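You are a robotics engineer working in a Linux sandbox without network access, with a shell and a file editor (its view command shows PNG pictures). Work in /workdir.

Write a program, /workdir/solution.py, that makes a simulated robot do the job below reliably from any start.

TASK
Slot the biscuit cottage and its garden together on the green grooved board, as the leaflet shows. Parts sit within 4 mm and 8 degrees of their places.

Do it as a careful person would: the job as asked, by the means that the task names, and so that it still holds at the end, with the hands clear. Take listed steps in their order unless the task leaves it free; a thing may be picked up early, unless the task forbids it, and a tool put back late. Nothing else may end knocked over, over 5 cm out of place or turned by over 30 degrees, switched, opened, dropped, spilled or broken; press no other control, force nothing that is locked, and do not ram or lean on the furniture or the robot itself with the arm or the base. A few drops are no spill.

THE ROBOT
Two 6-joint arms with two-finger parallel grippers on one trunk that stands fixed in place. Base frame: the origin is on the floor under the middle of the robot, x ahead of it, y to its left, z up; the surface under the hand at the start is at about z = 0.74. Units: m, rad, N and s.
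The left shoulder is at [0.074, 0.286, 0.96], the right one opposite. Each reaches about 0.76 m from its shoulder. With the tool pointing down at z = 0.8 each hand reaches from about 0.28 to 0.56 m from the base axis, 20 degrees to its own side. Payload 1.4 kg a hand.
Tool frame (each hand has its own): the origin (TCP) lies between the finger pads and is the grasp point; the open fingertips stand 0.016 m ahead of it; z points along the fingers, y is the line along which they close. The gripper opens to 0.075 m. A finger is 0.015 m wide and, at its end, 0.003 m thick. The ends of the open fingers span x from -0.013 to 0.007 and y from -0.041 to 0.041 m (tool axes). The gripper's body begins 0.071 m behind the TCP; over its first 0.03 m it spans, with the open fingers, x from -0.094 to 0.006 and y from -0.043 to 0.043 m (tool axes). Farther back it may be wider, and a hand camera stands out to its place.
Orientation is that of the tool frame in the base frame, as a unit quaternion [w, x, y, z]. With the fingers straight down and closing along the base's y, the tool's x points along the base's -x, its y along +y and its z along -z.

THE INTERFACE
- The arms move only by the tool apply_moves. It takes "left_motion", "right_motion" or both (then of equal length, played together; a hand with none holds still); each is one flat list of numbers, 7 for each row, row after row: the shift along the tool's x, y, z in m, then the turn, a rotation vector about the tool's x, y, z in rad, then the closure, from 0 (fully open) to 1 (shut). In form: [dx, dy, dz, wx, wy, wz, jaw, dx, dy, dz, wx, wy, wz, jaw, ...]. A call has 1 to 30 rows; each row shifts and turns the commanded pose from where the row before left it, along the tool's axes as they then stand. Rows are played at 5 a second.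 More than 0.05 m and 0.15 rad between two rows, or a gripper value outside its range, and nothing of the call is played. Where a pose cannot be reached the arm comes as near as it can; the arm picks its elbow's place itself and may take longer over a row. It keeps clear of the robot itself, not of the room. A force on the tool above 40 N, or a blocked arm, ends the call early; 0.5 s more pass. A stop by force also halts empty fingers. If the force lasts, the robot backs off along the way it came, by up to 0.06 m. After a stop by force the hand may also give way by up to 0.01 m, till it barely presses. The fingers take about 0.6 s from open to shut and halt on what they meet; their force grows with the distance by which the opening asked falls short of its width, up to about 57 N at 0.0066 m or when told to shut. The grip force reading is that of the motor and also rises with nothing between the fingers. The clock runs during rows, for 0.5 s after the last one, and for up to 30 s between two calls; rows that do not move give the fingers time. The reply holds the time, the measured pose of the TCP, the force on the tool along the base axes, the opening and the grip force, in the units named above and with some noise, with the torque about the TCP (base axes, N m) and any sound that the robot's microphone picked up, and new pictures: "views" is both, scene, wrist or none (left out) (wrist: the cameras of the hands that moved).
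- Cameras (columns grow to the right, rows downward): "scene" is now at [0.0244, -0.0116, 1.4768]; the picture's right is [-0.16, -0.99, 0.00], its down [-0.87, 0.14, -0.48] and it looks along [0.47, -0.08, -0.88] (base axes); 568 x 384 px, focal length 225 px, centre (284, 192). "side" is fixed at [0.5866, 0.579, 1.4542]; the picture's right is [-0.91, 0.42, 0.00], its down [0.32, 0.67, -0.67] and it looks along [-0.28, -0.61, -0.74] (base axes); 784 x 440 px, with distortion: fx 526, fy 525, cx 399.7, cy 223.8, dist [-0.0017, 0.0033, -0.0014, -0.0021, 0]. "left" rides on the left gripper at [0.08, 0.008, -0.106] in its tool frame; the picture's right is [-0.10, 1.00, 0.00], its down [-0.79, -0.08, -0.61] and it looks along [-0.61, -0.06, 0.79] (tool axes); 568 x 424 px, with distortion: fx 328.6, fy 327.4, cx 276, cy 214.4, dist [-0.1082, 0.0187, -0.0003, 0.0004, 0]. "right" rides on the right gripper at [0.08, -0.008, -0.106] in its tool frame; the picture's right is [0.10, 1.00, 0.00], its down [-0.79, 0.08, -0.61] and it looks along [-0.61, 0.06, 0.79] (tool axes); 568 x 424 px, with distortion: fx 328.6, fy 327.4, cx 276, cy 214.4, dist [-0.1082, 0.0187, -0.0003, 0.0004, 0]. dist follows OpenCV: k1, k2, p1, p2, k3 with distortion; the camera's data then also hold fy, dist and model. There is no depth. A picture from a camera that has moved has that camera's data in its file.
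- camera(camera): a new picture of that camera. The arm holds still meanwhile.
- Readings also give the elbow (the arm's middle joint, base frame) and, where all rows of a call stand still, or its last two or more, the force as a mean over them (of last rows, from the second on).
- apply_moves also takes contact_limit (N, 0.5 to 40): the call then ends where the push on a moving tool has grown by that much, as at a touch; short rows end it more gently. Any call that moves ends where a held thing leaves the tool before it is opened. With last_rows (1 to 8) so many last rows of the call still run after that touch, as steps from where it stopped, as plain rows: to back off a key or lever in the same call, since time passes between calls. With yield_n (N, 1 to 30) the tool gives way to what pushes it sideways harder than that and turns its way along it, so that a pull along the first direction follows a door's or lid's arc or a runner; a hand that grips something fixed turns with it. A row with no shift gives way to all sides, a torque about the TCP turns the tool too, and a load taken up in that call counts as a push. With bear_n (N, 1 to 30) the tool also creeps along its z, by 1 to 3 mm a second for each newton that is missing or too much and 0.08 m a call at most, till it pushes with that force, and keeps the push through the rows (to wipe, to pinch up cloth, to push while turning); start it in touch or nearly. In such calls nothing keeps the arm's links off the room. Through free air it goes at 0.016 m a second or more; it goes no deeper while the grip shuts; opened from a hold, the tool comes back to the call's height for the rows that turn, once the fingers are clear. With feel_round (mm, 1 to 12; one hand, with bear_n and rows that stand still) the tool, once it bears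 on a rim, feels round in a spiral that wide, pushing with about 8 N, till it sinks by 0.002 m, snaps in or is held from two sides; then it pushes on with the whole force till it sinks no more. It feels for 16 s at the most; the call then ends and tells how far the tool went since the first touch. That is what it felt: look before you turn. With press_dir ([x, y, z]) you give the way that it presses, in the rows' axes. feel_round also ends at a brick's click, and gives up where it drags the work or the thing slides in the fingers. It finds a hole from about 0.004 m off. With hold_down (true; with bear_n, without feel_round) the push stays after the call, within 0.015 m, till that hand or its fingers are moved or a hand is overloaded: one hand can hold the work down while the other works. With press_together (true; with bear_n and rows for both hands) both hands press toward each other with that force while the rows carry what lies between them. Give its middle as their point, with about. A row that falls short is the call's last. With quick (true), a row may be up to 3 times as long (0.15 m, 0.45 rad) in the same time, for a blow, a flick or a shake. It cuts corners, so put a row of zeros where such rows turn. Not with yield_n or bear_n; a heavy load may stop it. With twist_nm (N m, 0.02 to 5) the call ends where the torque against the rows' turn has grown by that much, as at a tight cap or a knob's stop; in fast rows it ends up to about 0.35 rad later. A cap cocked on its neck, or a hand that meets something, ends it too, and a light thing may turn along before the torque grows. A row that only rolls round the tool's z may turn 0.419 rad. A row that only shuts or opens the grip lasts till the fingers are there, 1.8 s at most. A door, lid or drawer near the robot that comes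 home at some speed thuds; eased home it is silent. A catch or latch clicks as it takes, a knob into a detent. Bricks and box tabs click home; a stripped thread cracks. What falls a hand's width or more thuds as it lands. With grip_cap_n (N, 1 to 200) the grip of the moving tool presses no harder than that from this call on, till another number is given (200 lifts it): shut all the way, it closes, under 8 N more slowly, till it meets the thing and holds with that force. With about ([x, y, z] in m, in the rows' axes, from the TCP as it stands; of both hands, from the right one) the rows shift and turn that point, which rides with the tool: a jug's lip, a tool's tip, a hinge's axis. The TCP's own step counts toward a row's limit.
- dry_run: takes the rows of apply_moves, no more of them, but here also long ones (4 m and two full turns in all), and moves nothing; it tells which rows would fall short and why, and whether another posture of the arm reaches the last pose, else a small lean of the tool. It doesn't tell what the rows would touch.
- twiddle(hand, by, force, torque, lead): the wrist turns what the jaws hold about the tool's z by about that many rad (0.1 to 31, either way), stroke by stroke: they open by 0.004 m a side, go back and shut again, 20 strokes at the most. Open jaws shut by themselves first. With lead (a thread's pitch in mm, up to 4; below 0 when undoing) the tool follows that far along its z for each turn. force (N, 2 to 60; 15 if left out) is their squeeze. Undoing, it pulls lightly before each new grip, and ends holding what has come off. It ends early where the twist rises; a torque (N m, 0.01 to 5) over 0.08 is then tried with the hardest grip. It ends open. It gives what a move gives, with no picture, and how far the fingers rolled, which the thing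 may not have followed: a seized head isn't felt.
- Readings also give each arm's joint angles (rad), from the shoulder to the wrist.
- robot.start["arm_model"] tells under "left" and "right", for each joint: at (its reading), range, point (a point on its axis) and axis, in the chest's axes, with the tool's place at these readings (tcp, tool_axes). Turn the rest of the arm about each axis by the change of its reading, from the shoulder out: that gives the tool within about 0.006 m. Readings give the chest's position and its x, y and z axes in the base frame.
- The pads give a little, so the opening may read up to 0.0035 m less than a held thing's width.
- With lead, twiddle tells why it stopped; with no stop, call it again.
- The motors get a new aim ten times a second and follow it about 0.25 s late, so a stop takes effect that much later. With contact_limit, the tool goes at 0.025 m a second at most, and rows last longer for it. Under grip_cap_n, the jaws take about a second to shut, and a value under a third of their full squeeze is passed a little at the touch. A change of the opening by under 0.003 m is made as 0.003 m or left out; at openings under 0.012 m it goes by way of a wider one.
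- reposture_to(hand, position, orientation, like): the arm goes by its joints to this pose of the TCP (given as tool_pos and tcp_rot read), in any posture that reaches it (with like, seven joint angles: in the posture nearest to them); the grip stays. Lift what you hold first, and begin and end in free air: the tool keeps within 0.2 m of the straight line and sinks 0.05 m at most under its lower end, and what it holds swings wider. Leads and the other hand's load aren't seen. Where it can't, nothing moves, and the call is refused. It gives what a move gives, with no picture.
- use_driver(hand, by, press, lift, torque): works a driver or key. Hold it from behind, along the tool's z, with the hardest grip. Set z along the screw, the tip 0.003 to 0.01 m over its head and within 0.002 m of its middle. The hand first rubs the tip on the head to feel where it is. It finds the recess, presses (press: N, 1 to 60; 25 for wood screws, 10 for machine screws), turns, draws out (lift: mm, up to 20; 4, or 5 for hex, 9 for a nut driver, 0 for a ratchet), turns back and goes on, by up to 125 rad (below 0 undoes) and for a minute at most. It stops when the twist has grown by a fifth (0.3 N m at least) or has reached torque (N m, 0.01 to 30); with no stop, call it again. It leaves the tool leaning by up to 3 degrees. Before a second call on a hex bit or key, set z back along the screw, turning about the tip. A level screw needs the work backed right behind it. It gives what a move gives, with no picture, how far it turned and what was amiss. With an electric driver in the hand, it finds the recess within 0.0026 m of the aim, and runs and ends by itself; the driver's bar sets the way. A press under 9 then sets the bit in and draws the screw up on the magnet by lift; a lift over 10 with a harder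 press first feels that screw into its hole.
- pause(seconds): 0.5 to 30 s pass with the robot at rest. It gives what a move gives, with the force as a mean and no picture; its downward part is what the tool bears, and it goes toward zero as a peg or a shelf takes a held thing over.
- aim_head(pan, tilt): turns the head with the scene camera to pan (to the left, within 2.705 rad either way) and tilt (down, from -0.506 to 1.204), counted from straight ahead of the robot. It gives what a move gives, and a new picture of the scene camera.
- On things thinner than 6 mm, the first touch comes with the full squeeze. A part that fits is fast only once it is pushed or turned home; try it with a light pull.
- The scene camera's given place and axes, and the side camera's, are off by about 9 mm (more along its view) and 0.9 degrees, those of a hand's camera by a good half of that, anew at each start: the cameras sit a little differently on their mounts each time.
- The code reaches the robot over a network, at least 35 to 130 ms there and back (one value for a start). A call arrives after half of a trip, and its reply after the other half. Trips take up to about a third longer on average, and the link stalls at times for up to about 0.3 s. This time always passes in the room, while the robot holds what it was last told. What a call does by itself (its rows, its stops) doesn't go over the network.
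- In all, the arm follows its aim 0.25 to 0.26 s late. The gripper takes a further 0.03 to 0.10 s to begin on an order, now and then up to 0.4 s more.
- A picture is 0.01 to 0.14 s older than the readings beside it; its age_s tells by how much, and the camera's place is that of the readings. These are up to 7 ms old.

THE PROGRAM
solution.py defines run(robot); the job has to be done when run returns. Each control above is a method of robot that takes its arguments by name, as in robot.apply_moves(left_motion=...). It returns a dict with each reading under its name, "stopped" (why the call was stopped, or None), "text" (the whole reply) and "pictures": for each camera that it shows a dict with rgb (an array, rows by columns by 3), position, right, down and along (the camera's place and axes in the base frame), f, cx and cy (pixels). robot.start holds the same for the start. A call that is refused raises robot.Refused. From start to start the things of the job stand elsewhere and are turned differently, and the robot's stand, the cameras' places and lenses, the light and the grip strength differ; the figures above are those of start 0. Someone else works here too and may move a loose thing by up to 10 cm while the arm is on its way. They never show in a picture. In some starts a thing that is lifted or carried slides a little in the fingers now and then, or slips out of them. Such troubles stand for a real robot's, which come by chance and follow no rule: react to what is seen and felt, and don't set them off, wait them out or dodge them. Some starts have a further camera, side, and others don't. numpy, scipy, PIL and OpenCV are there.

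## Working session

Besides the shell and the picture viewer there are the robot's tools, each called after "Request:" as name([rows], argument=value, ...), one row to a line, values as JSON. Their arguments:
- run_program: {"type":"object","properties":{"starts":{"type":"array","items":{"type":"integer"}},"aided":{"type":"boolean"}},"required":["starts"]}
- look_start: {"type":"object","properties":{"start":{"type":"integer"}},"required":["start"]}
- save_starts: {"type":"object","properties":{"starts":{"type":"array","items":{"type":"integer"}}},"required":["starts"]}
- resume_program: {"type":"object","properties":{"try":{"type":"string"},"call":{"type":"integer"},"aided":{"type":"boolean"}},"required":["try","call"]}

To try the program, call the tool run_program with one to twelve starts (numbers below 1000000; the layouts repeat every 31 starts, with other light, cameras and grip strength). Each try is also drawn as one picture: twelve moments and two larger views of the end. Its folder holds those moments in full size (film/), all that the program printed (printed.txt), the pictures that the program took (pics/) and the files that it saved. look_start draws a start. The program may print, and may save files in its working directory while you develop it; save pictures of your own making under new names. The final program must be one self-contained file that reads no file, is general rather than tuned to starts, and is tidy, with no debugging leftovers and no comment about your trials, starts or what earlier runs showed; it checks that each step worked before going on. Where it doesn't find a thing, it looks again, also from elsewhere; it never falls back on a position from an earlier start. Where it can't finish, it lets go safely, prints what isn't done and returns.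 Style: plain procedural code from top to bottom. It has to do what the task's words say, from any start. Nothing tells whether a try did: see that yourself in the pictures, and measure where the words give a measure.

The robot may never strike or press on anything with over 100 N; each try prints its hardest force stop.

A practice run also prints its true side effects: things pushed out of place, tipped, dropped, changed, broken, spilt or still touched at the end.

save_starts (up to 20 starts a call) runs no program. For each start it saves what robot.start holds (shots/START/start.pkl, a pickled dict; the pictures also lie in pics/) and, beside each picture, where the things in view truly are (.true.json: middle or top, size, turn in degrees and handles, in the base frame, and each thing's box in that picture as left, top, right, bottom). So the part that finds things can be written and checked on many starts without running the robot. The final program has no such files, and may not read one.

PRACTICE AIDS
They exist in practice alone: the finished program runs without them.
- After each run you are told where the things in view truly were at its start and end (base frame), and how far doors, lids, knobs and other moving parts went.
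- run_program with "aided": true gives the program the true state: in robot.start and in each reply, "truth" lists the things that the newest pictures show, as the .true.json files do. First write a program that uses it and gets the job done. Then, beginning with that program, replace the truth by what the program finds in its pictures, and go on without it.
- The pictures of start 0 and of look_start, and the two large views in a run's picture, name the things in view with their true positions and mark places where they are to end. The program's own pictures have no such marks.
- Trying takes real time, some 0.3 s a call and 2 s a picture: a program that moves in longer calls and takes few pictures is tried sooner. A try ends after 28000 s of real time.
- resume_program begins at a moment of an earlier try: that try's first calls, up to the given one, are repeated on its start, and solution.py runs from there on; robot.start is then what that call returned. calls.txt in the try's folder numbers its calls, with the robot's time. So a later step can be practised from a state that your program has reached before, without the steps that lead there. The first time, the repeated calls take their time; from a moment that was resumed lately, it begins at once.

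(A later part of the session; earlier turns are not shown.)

```bash
cd /workdir && wc -l src/*.py && cat src/a_head.py src/b_solids.py src/c_shapes.py
```

```text
   56 src/a_head.py
  153 src/b_solids.py
   71 src/c_shapes.py
   84 src/d_arm.py
  169 src/e_vision.py
  201 src/f_world.py
  232 src/g_plan.py
  165 src/h_move.py
  259 src/i_look.py
  317 src/j_job.py
   46 src/k_run.py
 1753 total
"""Slots the biscuit cottage and its garden together on the grooved board."""
import cv2
import numpy as np
from scipy.spatial import ConvexHull, cKDTree
from scipy.spatial.transform import Rotation

MM = 0.001
DEG = np.pi / 180
TABLE_Z = 0.74
HANDS = ("left", "right")


# ---------------------------------------------------------------- poses (4 x 4)

def shift(x=0.0, y=0.0, z=0.0):
    pose = np.eye(4)
    pose[:3, 3] = x, y, z
    return pose


def turn(x=0.0, y=0.0, z=0.0):
    pose = np.eye(4)
    pose[:3, :3] = cv2.Rodrigues(np.array([x, y, z], float))[0]
    return pose


def from_six(six):
    return shift(*six[:3]) @ turn(*six[3:])


def to_six(pose):
    return np.r_[pose[:3, 3], Rotation.from_matrix(pose[:3, :3]).as_rotvec()]


def inv(pose):
    back = np.eye(4)
    back[:3, :3] = pose[:3, :3].T
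    back[:3, 3] = -pose[:3, :3].T @ pose[:3, 3]
    return back


def carry(pose, points):
    return points @ pose[:3, :3].T + pose[:3, 3]


def adjoint(pose):
    """Takes a small motion (shift, turn) from the pose's own axes to the outer ones."""
    matrix = np.kron(np.eye(2), pose[:3, :3])
    matrix[:3, 3:] = np.cross(pose[:3, 3], pose[:3, :3].T).T
    return matrix


def unit(vectors):
    return vectors / np.maximum(np.linalg.norm(vectors, axis=-1, keepdims=True), 1e-12)


# ---------------------------------------------------------------- solids

PAINTS = {
    "mat": (215, 210, 200), "rack": (205, 204, 200), "lawn": (140, 185, 115),
    "rail": (165, 215, 135), "pond": (65, 175, 170), "path": (230, 212, 175),
    "biscuit": (170, 105, 55), "leaf": (115, 160, 60), "fir": (45, 105, 60),
    "red": (190, 45, 45), "yellow": (205, 175, 55), "pink": (228, 140, 155),
    "finger": (55, 55, 55),
}
PAINT = {name: i for i, name in enumerate(PAINTS)}
RGB = np.array(list(PAINTS.values()), float)
UPRIGHT = turn(x=90 * DEG)


def rectangle(x, y, length, width):
    return np.array([(-1, -1), (1, -1), (1, 1), (-1, 1)]) * (length / 2, width / 2) + (x, y)


def ellipse(x, y, a, b, count=36):
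    angle = np.arange(count) * 2 * np.pi / count
    return np.c_[x + a * np.cos(angle), y + b * np.sin(angle)]


def mirrored(half):
    """The whole outline from its right half, listed from the foot to the top."""
    half = np.array(half, float)
    return np.r_[half, half[half[:, 0] > 0][::-1] * (-1, 1)]


def spaced(a, b, step):
    count = max(1, round(np.linalg.norm(b - a) / step))
    return a + (b - a) * ((np.arange(count)[:, None] + 0.5) / count)


def within_outline(a, b, uv):
    u, v = uv[:, :1], uv[:, 1:2]
    slope = (b[:, 0] - a[:, 0]) / (b[:, 1] - a[:, 1] + 1e-15)
    crossed = ((a[:, 1] > v) != (b[:, 1] > v)) & (u < a[:, 0] + (v - a[:, 1]) * slope)
    return crossed.sum(1) % 2 == 1


def prism(loops, low, high, face, side, frame=np.eye(4), step=3.0):
    """An outline (anticlockwise, then holes clockwise; mm) drawn out from low to high.

    Its edge points are what pictures are matched with; its skin is what the hands keep clear of."""
    loops = [np.array(loop, float) * MM for loop in loops]
    low, high, step = low * MM, high * MM, step * MM
    a = np.concatenate(loops)
    b = np.concatenate([np.roll(loop, -1, 0) for loop in loops])
    way = unit(b - a)
    before = unit(a - np.concatenate([np.roll(loop, 1, 0) for loop in loops]))
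    levels = (low, high) if high - low > MM else (high,)
    lines = [(np.r_[p, z], np.r_[q, z]) for p, q in zip(a, b) for z in levels]
    lines += [(np.r_[p, low], np.r_[p, high]) for p in a[(way * before).sum(1) < 0.85] if len(levels) == 2]
    runs = [spaced(p, q, step) for p, q in lines]
    tangents = np.concatenate([np.tile(unit(q - p), (len(run), 1)) for run, (p, q) in zip(runs, lines)])
    points = np.concatenate(runs)
    grid = np.mgrid[a[:, 0].min():a[:, 0].max():0.004, a[:, 1].min():a[:, 1].max():0.004].reshape(2, -1).T
    grid = grid[within_outline(a, b, grid)]
    skin = np.concatenate([points] + [np.c_[grid, np.full(len(grid), z)] for z in levels])
    return {"frame": frame, "a": a, "b": b, "out": np.c_[way[:, 1], -way[:, 0]],
            "box": np.array([np.r_[a.min(0), low], np.r_[a.max(0), high]]),
            "face": PAINT[face], "side": PAINT[side], "skin": carry(frame, skin),
            "points": carry(frame, points), "tangents": tangents @ frame[:3, :3].T, "normals": 0 * points}


def lump(corners, paint, step):
    """The convex body round these corners (mm), with a skin of points this far apart."""
    corners = np.array(corners, float) * MM
    hull = ConvexHull(corners)
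    skin = np.concatenate([spaced(p, c, step * MM / 2) for a, b, c in corners[hull.simplices]
                           for p in spaced(a, b, step * MM / 2)])
    skin = np.r_[corners, skin]
    skin = skin[np.unique(np.round(skin / (step * MM)), axis=0, return_index=True)[1]]
    none = np.zeros((0, 3))
    return {"frame": np.eye(4), "planes": np.unique(hull.equations.round(7), axis=0), "face": PAINT[paint],
            "box": np.array([corners.min(0), corners.max(0)]), "skin": skin, "pad": (0.6 * step - 1.8) * MM,
            "points": none, "tangents": none, "normals": none}


def dome(profile, paint):
    """A round body from its (radius, height) profile; its outline in a picture depends on the view."""
    profile = np.array(profile, float)
    solid = lump([(x, y, z) for radius, z in profile for x, y in ellipse(0, 0, radius, radius, 20)], paint, 4)
    ring = ellipse(0, 0, 1, 1, 30)
    points = [np.c_[ring * profile[0, 0], np.zeros(len(ring))]]
    tangents, normals = [np.c_[ring[:, ::-1] * (-1, 1), np.zeros(len(ring))]], [0 * points[0]]
    for a, b in zip(profile, profile[1:]):
        up, out = unit(b - a) * (-1, 1)
        for radius, z in spaced(a, b, 2.5):
            points.append(np.c_[ring * radius, np.full(len(ring), z)])
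            normals.append(np.c_[ring * out, np.full(len(ring), up)])
            tangents.append(0 * points[0])
    return dict(solid, points=np.concatenate(points) * MM, tangents=np.concatenate(tangents),
                normals=np.concatenate(normals))


def hit_prism(solid, eye, rays):
    a, b, out = solid["a"], solid["b"], solid["out"]
    low, high = solid["box"][:, 2]
    front = ((eye[:2] - a) * out).sum(1)
    rate = rays[:, :2] @ out.T
    far = -front / np.minimum(rate, -1e-12)
    along = ((eye[:2] - a) * (b - a)).sum(1) + far * (rays[:, :2] @ (b - a).T)
    level = eye[2] + far * rays[:, 2:]
    met = (front > 0) & (along >= 0) & (along <= ((b - a) ** 2).sum(1)) & (level >= low) & (level <= high)
    far = np.where(met & (rate < 0), far, np.inf)
    normal = np.c_[out[far.argmin(1)], np.zeros(len(rays))]
    far = far.min(1)
    paint = np.full(len(rays), solid["side"])
    if not low <= eye[2] <= high:
        cap = (np.clip(eye[2], low, high) - eye[2]) / rays[:, 2]
        met = (cap > 0) & within_outline(a, b, eye[:2] + cap[:, None] * rays[:, :2])
        far[met], paint[met], normal[met] = cap[met], solid["face"], (0, 0, np.sign(eye[2] - high))
    return far, paint, normal


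def hit_lump(solid, eye, rays):
    planes = solid["planes"]
    rate = rays @ planes[:, :3].T + 1e-15
    far = -(planes[:, :3] @ eye + planes[:, 3]) / rate
    enter = np.where(rate < 0, far, -np.inf)
    leave = np.where(rate > 0, far, np.inf).min(1)
    far = np.where((enter.max(1) < leave) & (leave > 0), enter.max(1), np.inf)
    return far, np.full(len(rays), solid["face"]), planes[enter.argmax(1), :3]


def cast(bodies, eye, rays):
    """Distance, paint, surface normal and body number of what each ray meets first."""
    far = np.where(rays[:, 2] < 0, (TABLE_Z - 0.01 - eye[2]) / np.minimum(rays[:, 2], -1e-9), 9.0)
    paint = np.full(len(rays), PAINT["mat"])
    normal = np.tile((0.0, 0.0, 1.0), (len(rays), 1))
    owner = np.full(len(rays), -1)
    for number, body in enumerate(bodies):
        for solid in body["solids"]:
            frame = body["pose"] @ solid["frame"]
            start = carry(inv(frame), eye)
            to_middle = frame[:3, :3] @ (solid["box"].mean(0) - start)
            radius = np.linalg.norm(solid["box"][1] - solid["box"][0]) / 2
            near = np.flatnonzero(to_middle @ to_middle - (rays @ to_middle) ** 2 < radius ** 2)
            local = rays[near] @ frame[:3, :3] + 1e-15
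            slabs = (solid["box"][:, None] + [[[-1e-6]], [[1e-6]]] - start) / local
            inside = slabs.min(0).max(1) < slabs.max(0).min(1)
            if inside.any():
                near = near[inside]
                t, p, n = (hit_lump if "planes" in solid else hit_prism)(solid, start, local[inside])
                first = t < far[near]
                near = near[first]
                far[near], paint[near], owner[near] = t[first], p[first], number
                normal[near] = n[first] @ frame[:3, :3].T
    return far, paint, normal, owner


# ---------------------------------------------------------------- the kit (mm)
# A standing biscuit has x along it, y through it and z up from the middle of its foot.

LAWN_TOP, RACK_TOP, RAIL = 5, 8, 9
SLOPE = np.arctan2(38, 56)
SLOPE_FRAME = shift(z=100 * MM) @ turn(y=SLOPE) @ shift(x=42.5 * MM)
TAB = carry(SLOPE_FRAME, np.array([(7, 0, 0), (7, 0, 9), (4, 0, 13), (-4, 0, 13), (-7, 0, 9), (-7, 0, 0)]) * MM)
TIERS = [(34, 0), (34, 10), (36, 18), (23, 36), (29, 36), (17, 58), (21.5, 58)]
HALF_OUTLINES = {
    "wall": [(54, 0), (54, 60), (41.6, 60), (39.6, 57), (39.6, 30.5), (30.4, 30.5), (30.4, 57), (28.4, 60)],
    "gable": [(27, 0), (27, 11), (31.4, 17), (31.4, 31), (40.6, 31), (40.6, 17), (45, 11), (45, 0), (56, 0), (56, 62),
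              *(TAB[:, ::2] / MM), (3.8, 97.4), (3.8, 115.5), (2.3, 118)],
    "cleft tree": TIERS + [(13, 72), (6.6, 72), (4.6, 69), (4.6, 38)],
    "pointed tree": [(4.6, 39), (4.6, 17), (9, 11), (9, 0)] + TIERS + [(0, 90)],
    "toadstool": [(11, 0), (11, 10), (9, 24), (22, 24), (20.3, 33.2), (15.6, 41), (8.4, 46.2), (0, 48)],
    "frog": [(22, 0), (22, 11), (27, 19.5), (19, 26.5), (21, 38.5), (18.5, 50), (14, 54), (8.5, 53.5), (4, 48.5),
             (0, 47.5)],
    "gate": [(22, 0), (22, 30), (20.3, 36.1), (15.6, 41.3), (8.4, 44.8), (0, 46)],
    "fence": [(34, 0), (34, 30), (25.5, 38), (17, 30), (8.5, 38), (0, 30)],
}
ICING = {"cleft tree": "leaf", "pointed tree": "fir", "toadstool": "red", "frog": "leaf", "gate": "yellow"}
GROOVE_LENGTH = {"wall": 115.1, "gable": 119.2, "cleft tree": 75.2, "pointed tree": 75.2, "toadstool": 29.2,
                 "frog": 51.3, "gate": 51.3, "fence": 75.2}

# Kind, x, y and heading in degrees of each groove.
BOARD_GROOVES = [("cleft tree", 82, 55.5, 0), ("wall", -81, 35.5, 90), ("wall", -9, 35.5, 90),
                 ("toadstool", -85, -52.5, 0), ("frog", 62, -34.5, 0), ("gate", 0, -91.5, 0),
                 ("fence", -132, -39.5, 90), ("fence", 132, -39.5, 90), ("fence", -72, -91.5, 0), ("fence", 72, -91.5, 0)]
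RACK_GROOVES = {
    "house rack": [("wall", 0, -63, 0), ("wall", 0, -21, 0), ("gable", 0, 21, 0), ("gable", 0, 63, 0)],
    "garden rack": [("fence", -46, -90, 0), ("fence", 46, -90, 0), ("fence", -46, -45, 0), ("fence", 46, -45, 0),
                    ("gate", -46, 0, 0), ("toadstool", 46, 0, 0), ("frog", -46, 45, 0), ("cleft tree", 46, 45, 0),
                    ("pointed tree", -46, 90, 0)],
}
PATH = [(-54, -5.5), (-45.7, -43.6), (-14.2, -65.1), (-8.6, -95), (9.9, -93), (2.3, -54.6), (-30, -32.6), (-36.6, -1.7)]


def spot(x, y, z, heading):
    return shift(x * MM, y * MM, z * MM) @ turn(z=heading * DEG)


def grooved_plate(length, width, top, grooves, paint, rail_paint):
    return [prism([rectangle(0, 0, length, width)], 0, top, paint, paint, step=4)] + [
        prism([rectangle(0, 0, GROOVE_LENGTH[kind], 14.7)], 0, RAIL, rail_paint, paint, spot(x, y, top, heading), 4)
        for kind, x, y, heading in grooves]


SHAPES = {kind: [prism([mirrored(half)], -4, 4, ICING.get(kind, "biscuit"), "biscuit", UPRIGHT, 2.5)]
          for kind, half in HALF_OUTLINES.items()}
SHAPES["roof"] = [prism([rectangle(0, 0, 112, 58), rectangle(-35, 0, 10, 15.6)[::-1], rectangle(35, 0, 10, 15.6)[::-1]],
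                        0, 8, "pink", "biscuit")]
SHAPES["gumdrop"] = [dome([(12.2, 0), (12.1, 5), (11.7, 10), (10.5, 14.5), (8.7, 18.5), (5, 21.2), (1, 22)], "red")]
SHAPES["house rack"] = grooved_plate(132, 160, RACK_TOP, RACK_GROOVES["house rack"], "rack", "rack")
SHAPES["garden rack"] = grooved_plate(182, 216, RACK_TOP, RACK_GROOVES["garden rack"], "rack", "rack")
SHAPES["board"] = grooved_plate(290, 215, LAWN_TOP, BOARD_GROOVES, "lawn", "rail") + [
    prism([ellipse(65.4, -43.5, 42.2, 33.5, 60)], LAWN_TOP, LAWN_TOP + 0.05, "pond", "pond"),
    prism([PATH], LAWN_TOP, LAWN_TOP + 0.05, "path", "path")]
SKINS = {kind: np.concatenate([solid["skin"] for solid in solids]) for kind, solids in SHAPES.items()}

# Where the parts belong in the board's frame, and the order of the leaflet's steps.
HOUSE = spot(-45, 35.5, LAWN_TOP, 0)
PLACES = {kind: [spot(x, y, LAWN_TOP, heading) for k, x, y, heading in BOARD_GROOVES if k == kind]
          for kind, *_ in BOARD_GROOVES}
PLACES["pointed tree"] = [PLACES["cleft tree"][0] @ turn(z=90 * DEG)]
PLACES["gable"] = [HOUSE @ shift(y=y * MM) for y in (-35, 35)]
PLACES["roof"] = [HOUSE @ turn(z=side) @ SLOPE_FRAME @ turn(z=90 * DEG) for side in (0, np.pi)]
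PLACES["gumdrop"] = [gable @ shift(z=108.5 * MM) for gable in PLACES["gable"]]
COVERED = ("cleft tree", "wall", "gable")
ORDER = ["cleft tree", "wall", "pointed tree", "gable", "roof", "toadstool", "frog", "gumdrop", "gate", "fence"]
```

```bash
cd /workdir && cat src/d_arm.py src/e_vision.py
```

```text
# ---------------------------------------------------------------- the arms' geometry

SHOULDER = {"left": shift(0.06, 0.3, 0.96), "right": shift(0.06, -0.3, 0.96)}
UPPER, FORE, KINK, WRIST, HAND, CRANK, OUTSET = 0.264, 0.2522, 0.2402, 0.074, 0.1663, 0.044, 0.02
JOINT_AXES = (2, 1, 1, 1, 2, 2)
JOINT_LOW = np.array([-2.5, -1.536, 0.45, -1.536, -1.536, -2.059])
JOINT_HIGH = np.array([2.5, 2.059, 3.054, 1.536, 1.536, 2.059])
DOWN = turn(y=np.pi)
FULL_OPENING, FINGERTIP = 0.075, 0.015


def box_corners(xs, ys, zs):
    return [(x, y, z) for x in xs for y in ys for z in zs]


def finger(side):
    """One finger, from its inner face outward; each section is (z, x of its back, thickness)."""
    sections = [[(x, side * y, z) for x in (back, 6) for y in (0, thickness)]
                for z, back, thickness in ((15, -7, 3), (-15, -33, 9), (-37, -57, 18), (-53, -96, 28), (-72, -96, 28))]
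    return [lump(sections[0] + sections[1], "finger", 3), lump(sections[1] + sections[2], "finger", 6),
            lump(sections[2] + sections[3] + sections[4], "finger", 10)]


FINGERS = {side: finger(side) for side in (-1, 1)}
PALM = [lump(box_corners((-96, 6), (-45, 45), (-100, -62)), "finger", 12),
        lump([(x, y, z) for x, y in ellipse(-44, 0, 33, 33, 8) for z in (-100, -205)], "finger", 16)]
HAND_CAMERA = [lump([(x, y, z) for x, z in ellipse(87, -115, 16, 16, 8) for y in (-19, 19)], "finger", 8),
               lump(box_corners((-10, 75), (-12, 12), (-122, -108)), "finger", 12)]
LINKS = {1: [lump(box_corners((-34, 34), (-34, 34), (20, 230)), "finger", 40)],
         2: [lump(box_corners((-42, 60), (-40, 40), (-42, 96)), "finger", 34),
             lump(box_corners((60, 245), (-34, 34), (24, 96)), "finger", 34)],
         3: [lump(box_corners((-35, 110), (-36, 36), (-40, 75)), "finger", 24)]}


def joints_for(shoulder, tool):
    """The six joint angles (elbow up) for this tool pose; a pose out of reach gives a straight elbow."""
    x_axis, z_axis = tool[:3, 0], tool[:3, 2]
    wrist = tool[:3, 3] - CRANK * x_axis - HAND * z_axis - shoulder[:3, 3]
    pan = np.arctan2(wrist[1], wrist[0])
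    outward, aside = np.array([np.cos(pan), np.sin(pan), 0]), np.array([-np.sin(pan), np.cos(pan), 0])
    pitch = np.arctan2(-z_axis[2], z_axis @ outward)
    out = np.hypot(wrist[0], wrist[1]) - OUTSET - WRIST * np.cos(pitch)
    up = wrist[2] + WRIST * np.sin(pitch)
    span = np.hypot(out, up)
    lift = np.arctan2(out, up) - np.arccos(min((UPPER ** 2 + span ** 2 - FORE ** 2) / (2 * UPPER * span), 1))
    elbow = KINK + np.arccos(np.clip((span ** 2 - UPPER ** 2 - FORE ** 2) / (2 * UPPER * FORE), -1, 1))
    x_unrolled = -np.sin(pitch) * outward - (0, 0, np.cos(pitch))
    y_unrolled = z_axis[[1, 2, 0]] * x_unrolled[[2, 0, 1]] - z_axis[[2, 0, 1]] * x_unrolled[[1, 2, 0]]
    roll = np.arctan2(y_unrolled @ x_axis, x_unrolled @ x_axis)
    yaw = np.arcsin(np.clip(z_axis @ aside, -1, 1))
    return np.array([pan, lift, elbow, pitch - lift - elbow + np.pi / 2, yaw, roll])


def leeway(joints):
    """How far the joints stay from the ends of their ranges (rad)."""
    return min((joints - JOINT_LOW).min(), (JOINT_HIGH - joints).min())


def links_at(shoulder, joints):
    """The frames of the six joints, and last the tool's."""
    pan, lift, elbow, pitch, yaw, roll = joints
    frames = [shoulder @ turn(z=pan)]
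    for step in (shift(x=OUTSET) @ turn(y=lift),
                 shift(z=UPPER) @ turn(y=elbow - np.pi / 2),
                 shift(x=FORE * np.cos(KINK), z=FORE * np.sin(KINK)) @ turn(y=pitch),
                 shift(x=WRIST) @ turn(z=yaw),
                 turn(y=np.pi / 2) @ turn(z=roll),
                 shift(x=CRANK, z=HAND)):
        frames.append(frames[-1] @ step)
    return frames


def arm_bodies(shoulder, joints, opening):
    """The two fingers, palm, camera, upper arm, forearm and wrist as bodies."""
    links = links_at(shoulder, joints)
    return ([{"pose": links[-1] @ shift(y=side * opening / 2), "solids": FINGERS[side]} for side in (-1, 1)]
            + [{"pose": links[-1], "solids": solids} for solids in (PALM, HAND_CAMERA)]
            + [{"pose": links[number], "solids": solids} for number, solids in LINKS.items()])


def skin_of(bodies):
    return np.concatenate([carry(body["pose"], solid["skin"]) for body in bodies for solid in body["solids"]])


# ---------------------------------------------------------------- fitting shapes to pictures

LOG_AXES = np.array([[1 / 3, 1, 0.5], [1 / 3, -1, 0.5], [1 / 3, 0, -1]])


def tones(rgb):
    """Log brightness and two log colour ratios; a colour cast only adds to them."""
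    return np.log(np.asarray(rgb, np.float32) + 8) @ LOG_AXES.astype(np.float32)


def camera_pose(picture):
    pose = shift(*picture["position"])
    pose[:3, :3] = Rotation.from_matrix(np.c_[picture["right"], picture["down"], picture["along"]]).as_matrix()
    return pose


def make_view(picture):
    rgb = cv2.GaussianBlur(picture["rgb"].astype(np.float32), (0, 0), 0.6)
    return {"pose": camera_pose(picture), "rgb": rgb, "tones": tones(rgb),
            "focal": np.array([picture["f"], picture.get("fy", picture["f"])]),
            "centre": np.array([picture["cx"], picture["cy"]]) - 0.5,
            "dist": np.array(picture.get("dist", np.zeros(5)), float)}


def project(view, points):
    """Pixels of these points; those behind the camera or far aside land outside the picture."""
    local = carry(inv(view["pose"]), points)
    x, y = np.clip(local[:, :2] / np.maximum(local[:, 2:], 1e-6), -2, 2).T
    k1, k2, p1, p2, k3 = view["dist"]
    r2 = x * x + y * y
    gain = 1 + r2 * (k1 + r2 * (k2 + r2 * k3))
    bent = np.c_[x * gain + 2 * p1 * x * y + p2 * (r2 + 2 * x * x),
                 y * gain + 2 * p2 * x * y + p1 * (r2 + 2 * y * y)]
    return np.where(local[:, 2:] > 0.01, bent * view["focal"] + view["centre"], -1e4)


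def rays_through(view, pixels):
    flat = (np.asarray(pixels, float) - view["centre"]) / view["focal"]
    flat = cv2.undistortPoints(flat.reshape(-1, 1, 2), np.eye(3), view["dist"])[:, 0]
    return unit(np.c_[flat, np.ones(len(flat))]) @ view["pose"][:3, :3].T


def in_picture(view, pixels, border):
    size = view["rgb"].shape[1::-1]
    return ((pixels > border) & (pixels < np.array(size) - 1 - border)).all(-1)


def sample(image, pixels):
    pixels = pixels.astype(np.float32)
    return cv2.remap(image, pixels[..., 0], pixels[..., 1], cv2.INTER_LINEAR, borderMode=cv2.BORDER_REPLICATE)


def visible_edges(view, movers, others, coarse=False):
    """Points on the movers' edges that the camera can see, with the change of tone across each."""
    solids = [(body["pose"], solid) for body in movers for solid in body["solids"]]
    points = np.concatenate([carry(pose, solid["points"]) for pose, solid in solids])
    tangents, normals = (np.concatenate([solid[key] @ pose[:3, :3].T for pose, solid in solids])
                         for key in ("tangents", "normals"))
    eye, bodies = view["pose"][:3, 3], movers + others
    sight = unit(points - eye)
    tangents = tangents + np.cross(normals, sight)
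    index = np.flatnonzero(in_picture(view, project(view, points), 3) & (np.abs((normals * sight).sum(1)) < 0.11))
    reach = np.linalg.norm(points[index] - eye, axis=1)
    index = index[cast(bodies, eye, sight[index])[0] > reach - 0.3 * MM]
    if len(index) == 0:
        return None
    points, tangents = points[index], tangents[index]
    pixels = project(view, points)
    run = project(view, points + tangents * MM) - pixels
    across = unit(run)[:, ::-1] * (1, -1)
    _, paint, normal, _ = cast(bodies, eye, rays_through(view, np.r_[pixels - 1.3 * across, pixels + 1.3 * across]))
    shade = 0.62 + 0.38 * normal[:, 2:]
    before, after = np.split(tones(RGB[paint] * np.maximum(shade, 0.45)), 2)
    step = after - before
    slant = np.linalg.norm(np.cross(tangents, sight[index]), axis=1)
    contrast = np.linalg.norm(step[:, 1:], axis=1) - 0.08 if coarse else np.linalg.norm(step, axis=1)
    keep = (contrast > 0.12) & (slant > 0.12)
    if keep.sum() < 6:
        return None
    blur = np.hypot(1, 0.4 * MM * view["focal"][0] / np.linalg.norm(points - eye, axis=1))
    return {"points": points[keep], "across": across[keep], "step": step[keep], "blur": blur[keep],
            "weight": np.clip(np.linalg.norm(run[keep], axis=1) / 1.5, 0.15, 1)}


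def edge_response(view, edges, pixels, coarse):
    """How well the picture shows each edge (first axis) at these pixels: about 1 for a clean match.

    A coarse search goes mostly by colour, which shadows and parallel creases do not imitate."""
    scale = np.array([0.15 if coarse else 0.67, 1, 1], np.float32)
    across = edges["across"][:, None] * (2.0 if coarse else 1.3)
    seen = (sample(view["tones"], pixels + across) - sample(view["tones"], pixels - across)) * scale
    step = edges["step"] * scale
    match = (seen * step[:, None]).sum(2) / np.maximum((step * step).sum(1), 0.03)[:, None]
    alike = (unit(seen) * unit(step)[:, None]).sum(2)
    return np.maximum(match, 0) * np.maximum(alike, 0) ** (4 if coarse else 2)


def best_slide(view, edges, span):
    """The shift in the picture (pixels) under which most edges match."""
    edges = {key: value[::len(value) // 500 + 1] for key, value in edges.items()}
    line = np.arange(-span, span + 0.1, 1.5)
    slides = np.stack(np.meshgrid(line, line), -1).reshape(-1, 2)
    match = np.minimum(edge_response(view, edges, project(view, edges["points"])[:, None] + slides, True), 0.6)
    score = (edges["weight"] @ match).reshape(len(line), -1)
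    score = cv2.GaussianBlur(score, (0, 0), 0.8).ravel() * (1 - 0.15 * (slides ** 2).sum(1) / span ** 2)
    return slides[score.argmax()]


def find_edges(view, edges, pixels, span):
    """The pixel of each edge in the picture, sought across it, and how clearly it shows."""
    offsets = np.arange(-span - 0.5, span + 0.6, 0.5)
    across = edges["across"][:, None]
    line = pixels[:, None] + offsets[:, None] * across
    match = edge_response(view, edges, line, span > 5) * in_picture(view, line, 2)
    peak = (match >= np.roll(match, 1, 1)) & (match >= np.roll(match, -1, 1))
    peak[:, [0, -1]] = False
    merit = peak * np.sqrt(np.minimum(match, 1.0)) * np.exp(-0.5 * (offsets / span) ** 2)
    rows, best = np.arange(len(line)), merit.argmax(1)
    clear = np.clip((match[rows, best] * peak[rows, best] - 0.12) / 0.35, 0, 1)
    near = np.arange(-1.5, 1.6, 0.25)
    line = line[rows, best][:, None] + near[:, None] * across
    slope = sample(view["rgb"], line + 0.6 * across) - sample(view["rgb"], line - 0.6 * across)
    slope = np.maximum((slope * unit(slope[:, 4:9].sum(1))[:, None]).sum(2), 0)
    top = np.maximum(slope - 0.7 * slope.max(1, keepdims=True), 0) + 1e-9
    return (line * top[..., None]).sum(1) / top.sum(1)[:, None], clear


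def pixel_rates(view, points, across, frame):
    """How far each edge point moves across its edge (pixels) as its body moves in this frame."""
    pixels = project(view, points)
    pull = np.stack([((project(view, points + d) - pixels) * across).sum(1) for d in np.eye(3) * 1e-5], 1) / 1e-5
    return np.c_[pull, np.cross(points - frame[:3, 3], pull)] @ np.kron(np.eye(2), frame[:3, :3])


def fit(view, movers, others, frame, prior):
    """The small motion, in frame, that brings the movers onto the picture.

    prior is the covariance of that motion. Returns it with the covariance that is left, the share
    of the edges that then match and their number; None where the movers are out of sight."""
    edges = visible_edges(view, movers, others)
    if edges is None:
        return None
    rates = pixel_rates(view, edges["points"], edges["across"], frame)
    doubt = 3 * np.sqrt(np.percentile(((rates @ prior) * rates).sum(1), 80))
    spans = [span for span in (30, 20, 12, 8, 4) if span < 1.5 * doubt] + [3, 2.5]
    stiffness, six = np.linalg.inv(prior), np.zeros(6)
    for span in [None] * int(doubt > 10) + spans:
        motion = frame @ from_six(six) @ inv(frame)
        moved = [dict(body, pose=motion @ body["pose"]) for body in movers]
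        edges = visible_edges(view, moved, others, span is None or span > 5) or visible_edges(view, moved, others)
        if edges is None:
            return None
        pixels = project(view, edges["points"])
        if span is None:
            found, clear, width = pixels + best_slide(view, edges, min(doubt, 48)), np.full(len(pixels), 0.1), 50
        else:
            (found, clear), width = find_edges(view, edges, pixels, span), np.maximum(span / 2, edges["blur"])
        home = carry(inv(motion), edges["points"])
        for _ in range(4):
            points = carry(frame @ from_six(six) @ inv(frame), home)
            miss = ((found - project(view, points)) * edges["across"]).sum(1)
            rates = pixel_rates(view, points, edges["across"], frame @ from_six(six))
            weight = edges["weight"] * clear / (edges["blur"] * (1 + (miss / width) ** 2)) ** 2
            normal = rates.T @ (rates * weight[:, None]) + stiffness
            six = six + np.linalg.solve(normal, rates.T @ (weight * miss) - stiffness @ six)
    share = edges["weight"] @ ((np.abs(miss) < 1.05 * edges["blur"]) * (clear > 0.2)) / edges["weight"].sum()
    return {"six": six, "cov": np.linalg.inv(normal), "share": share, "count": edges["weight"].sum()}
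```

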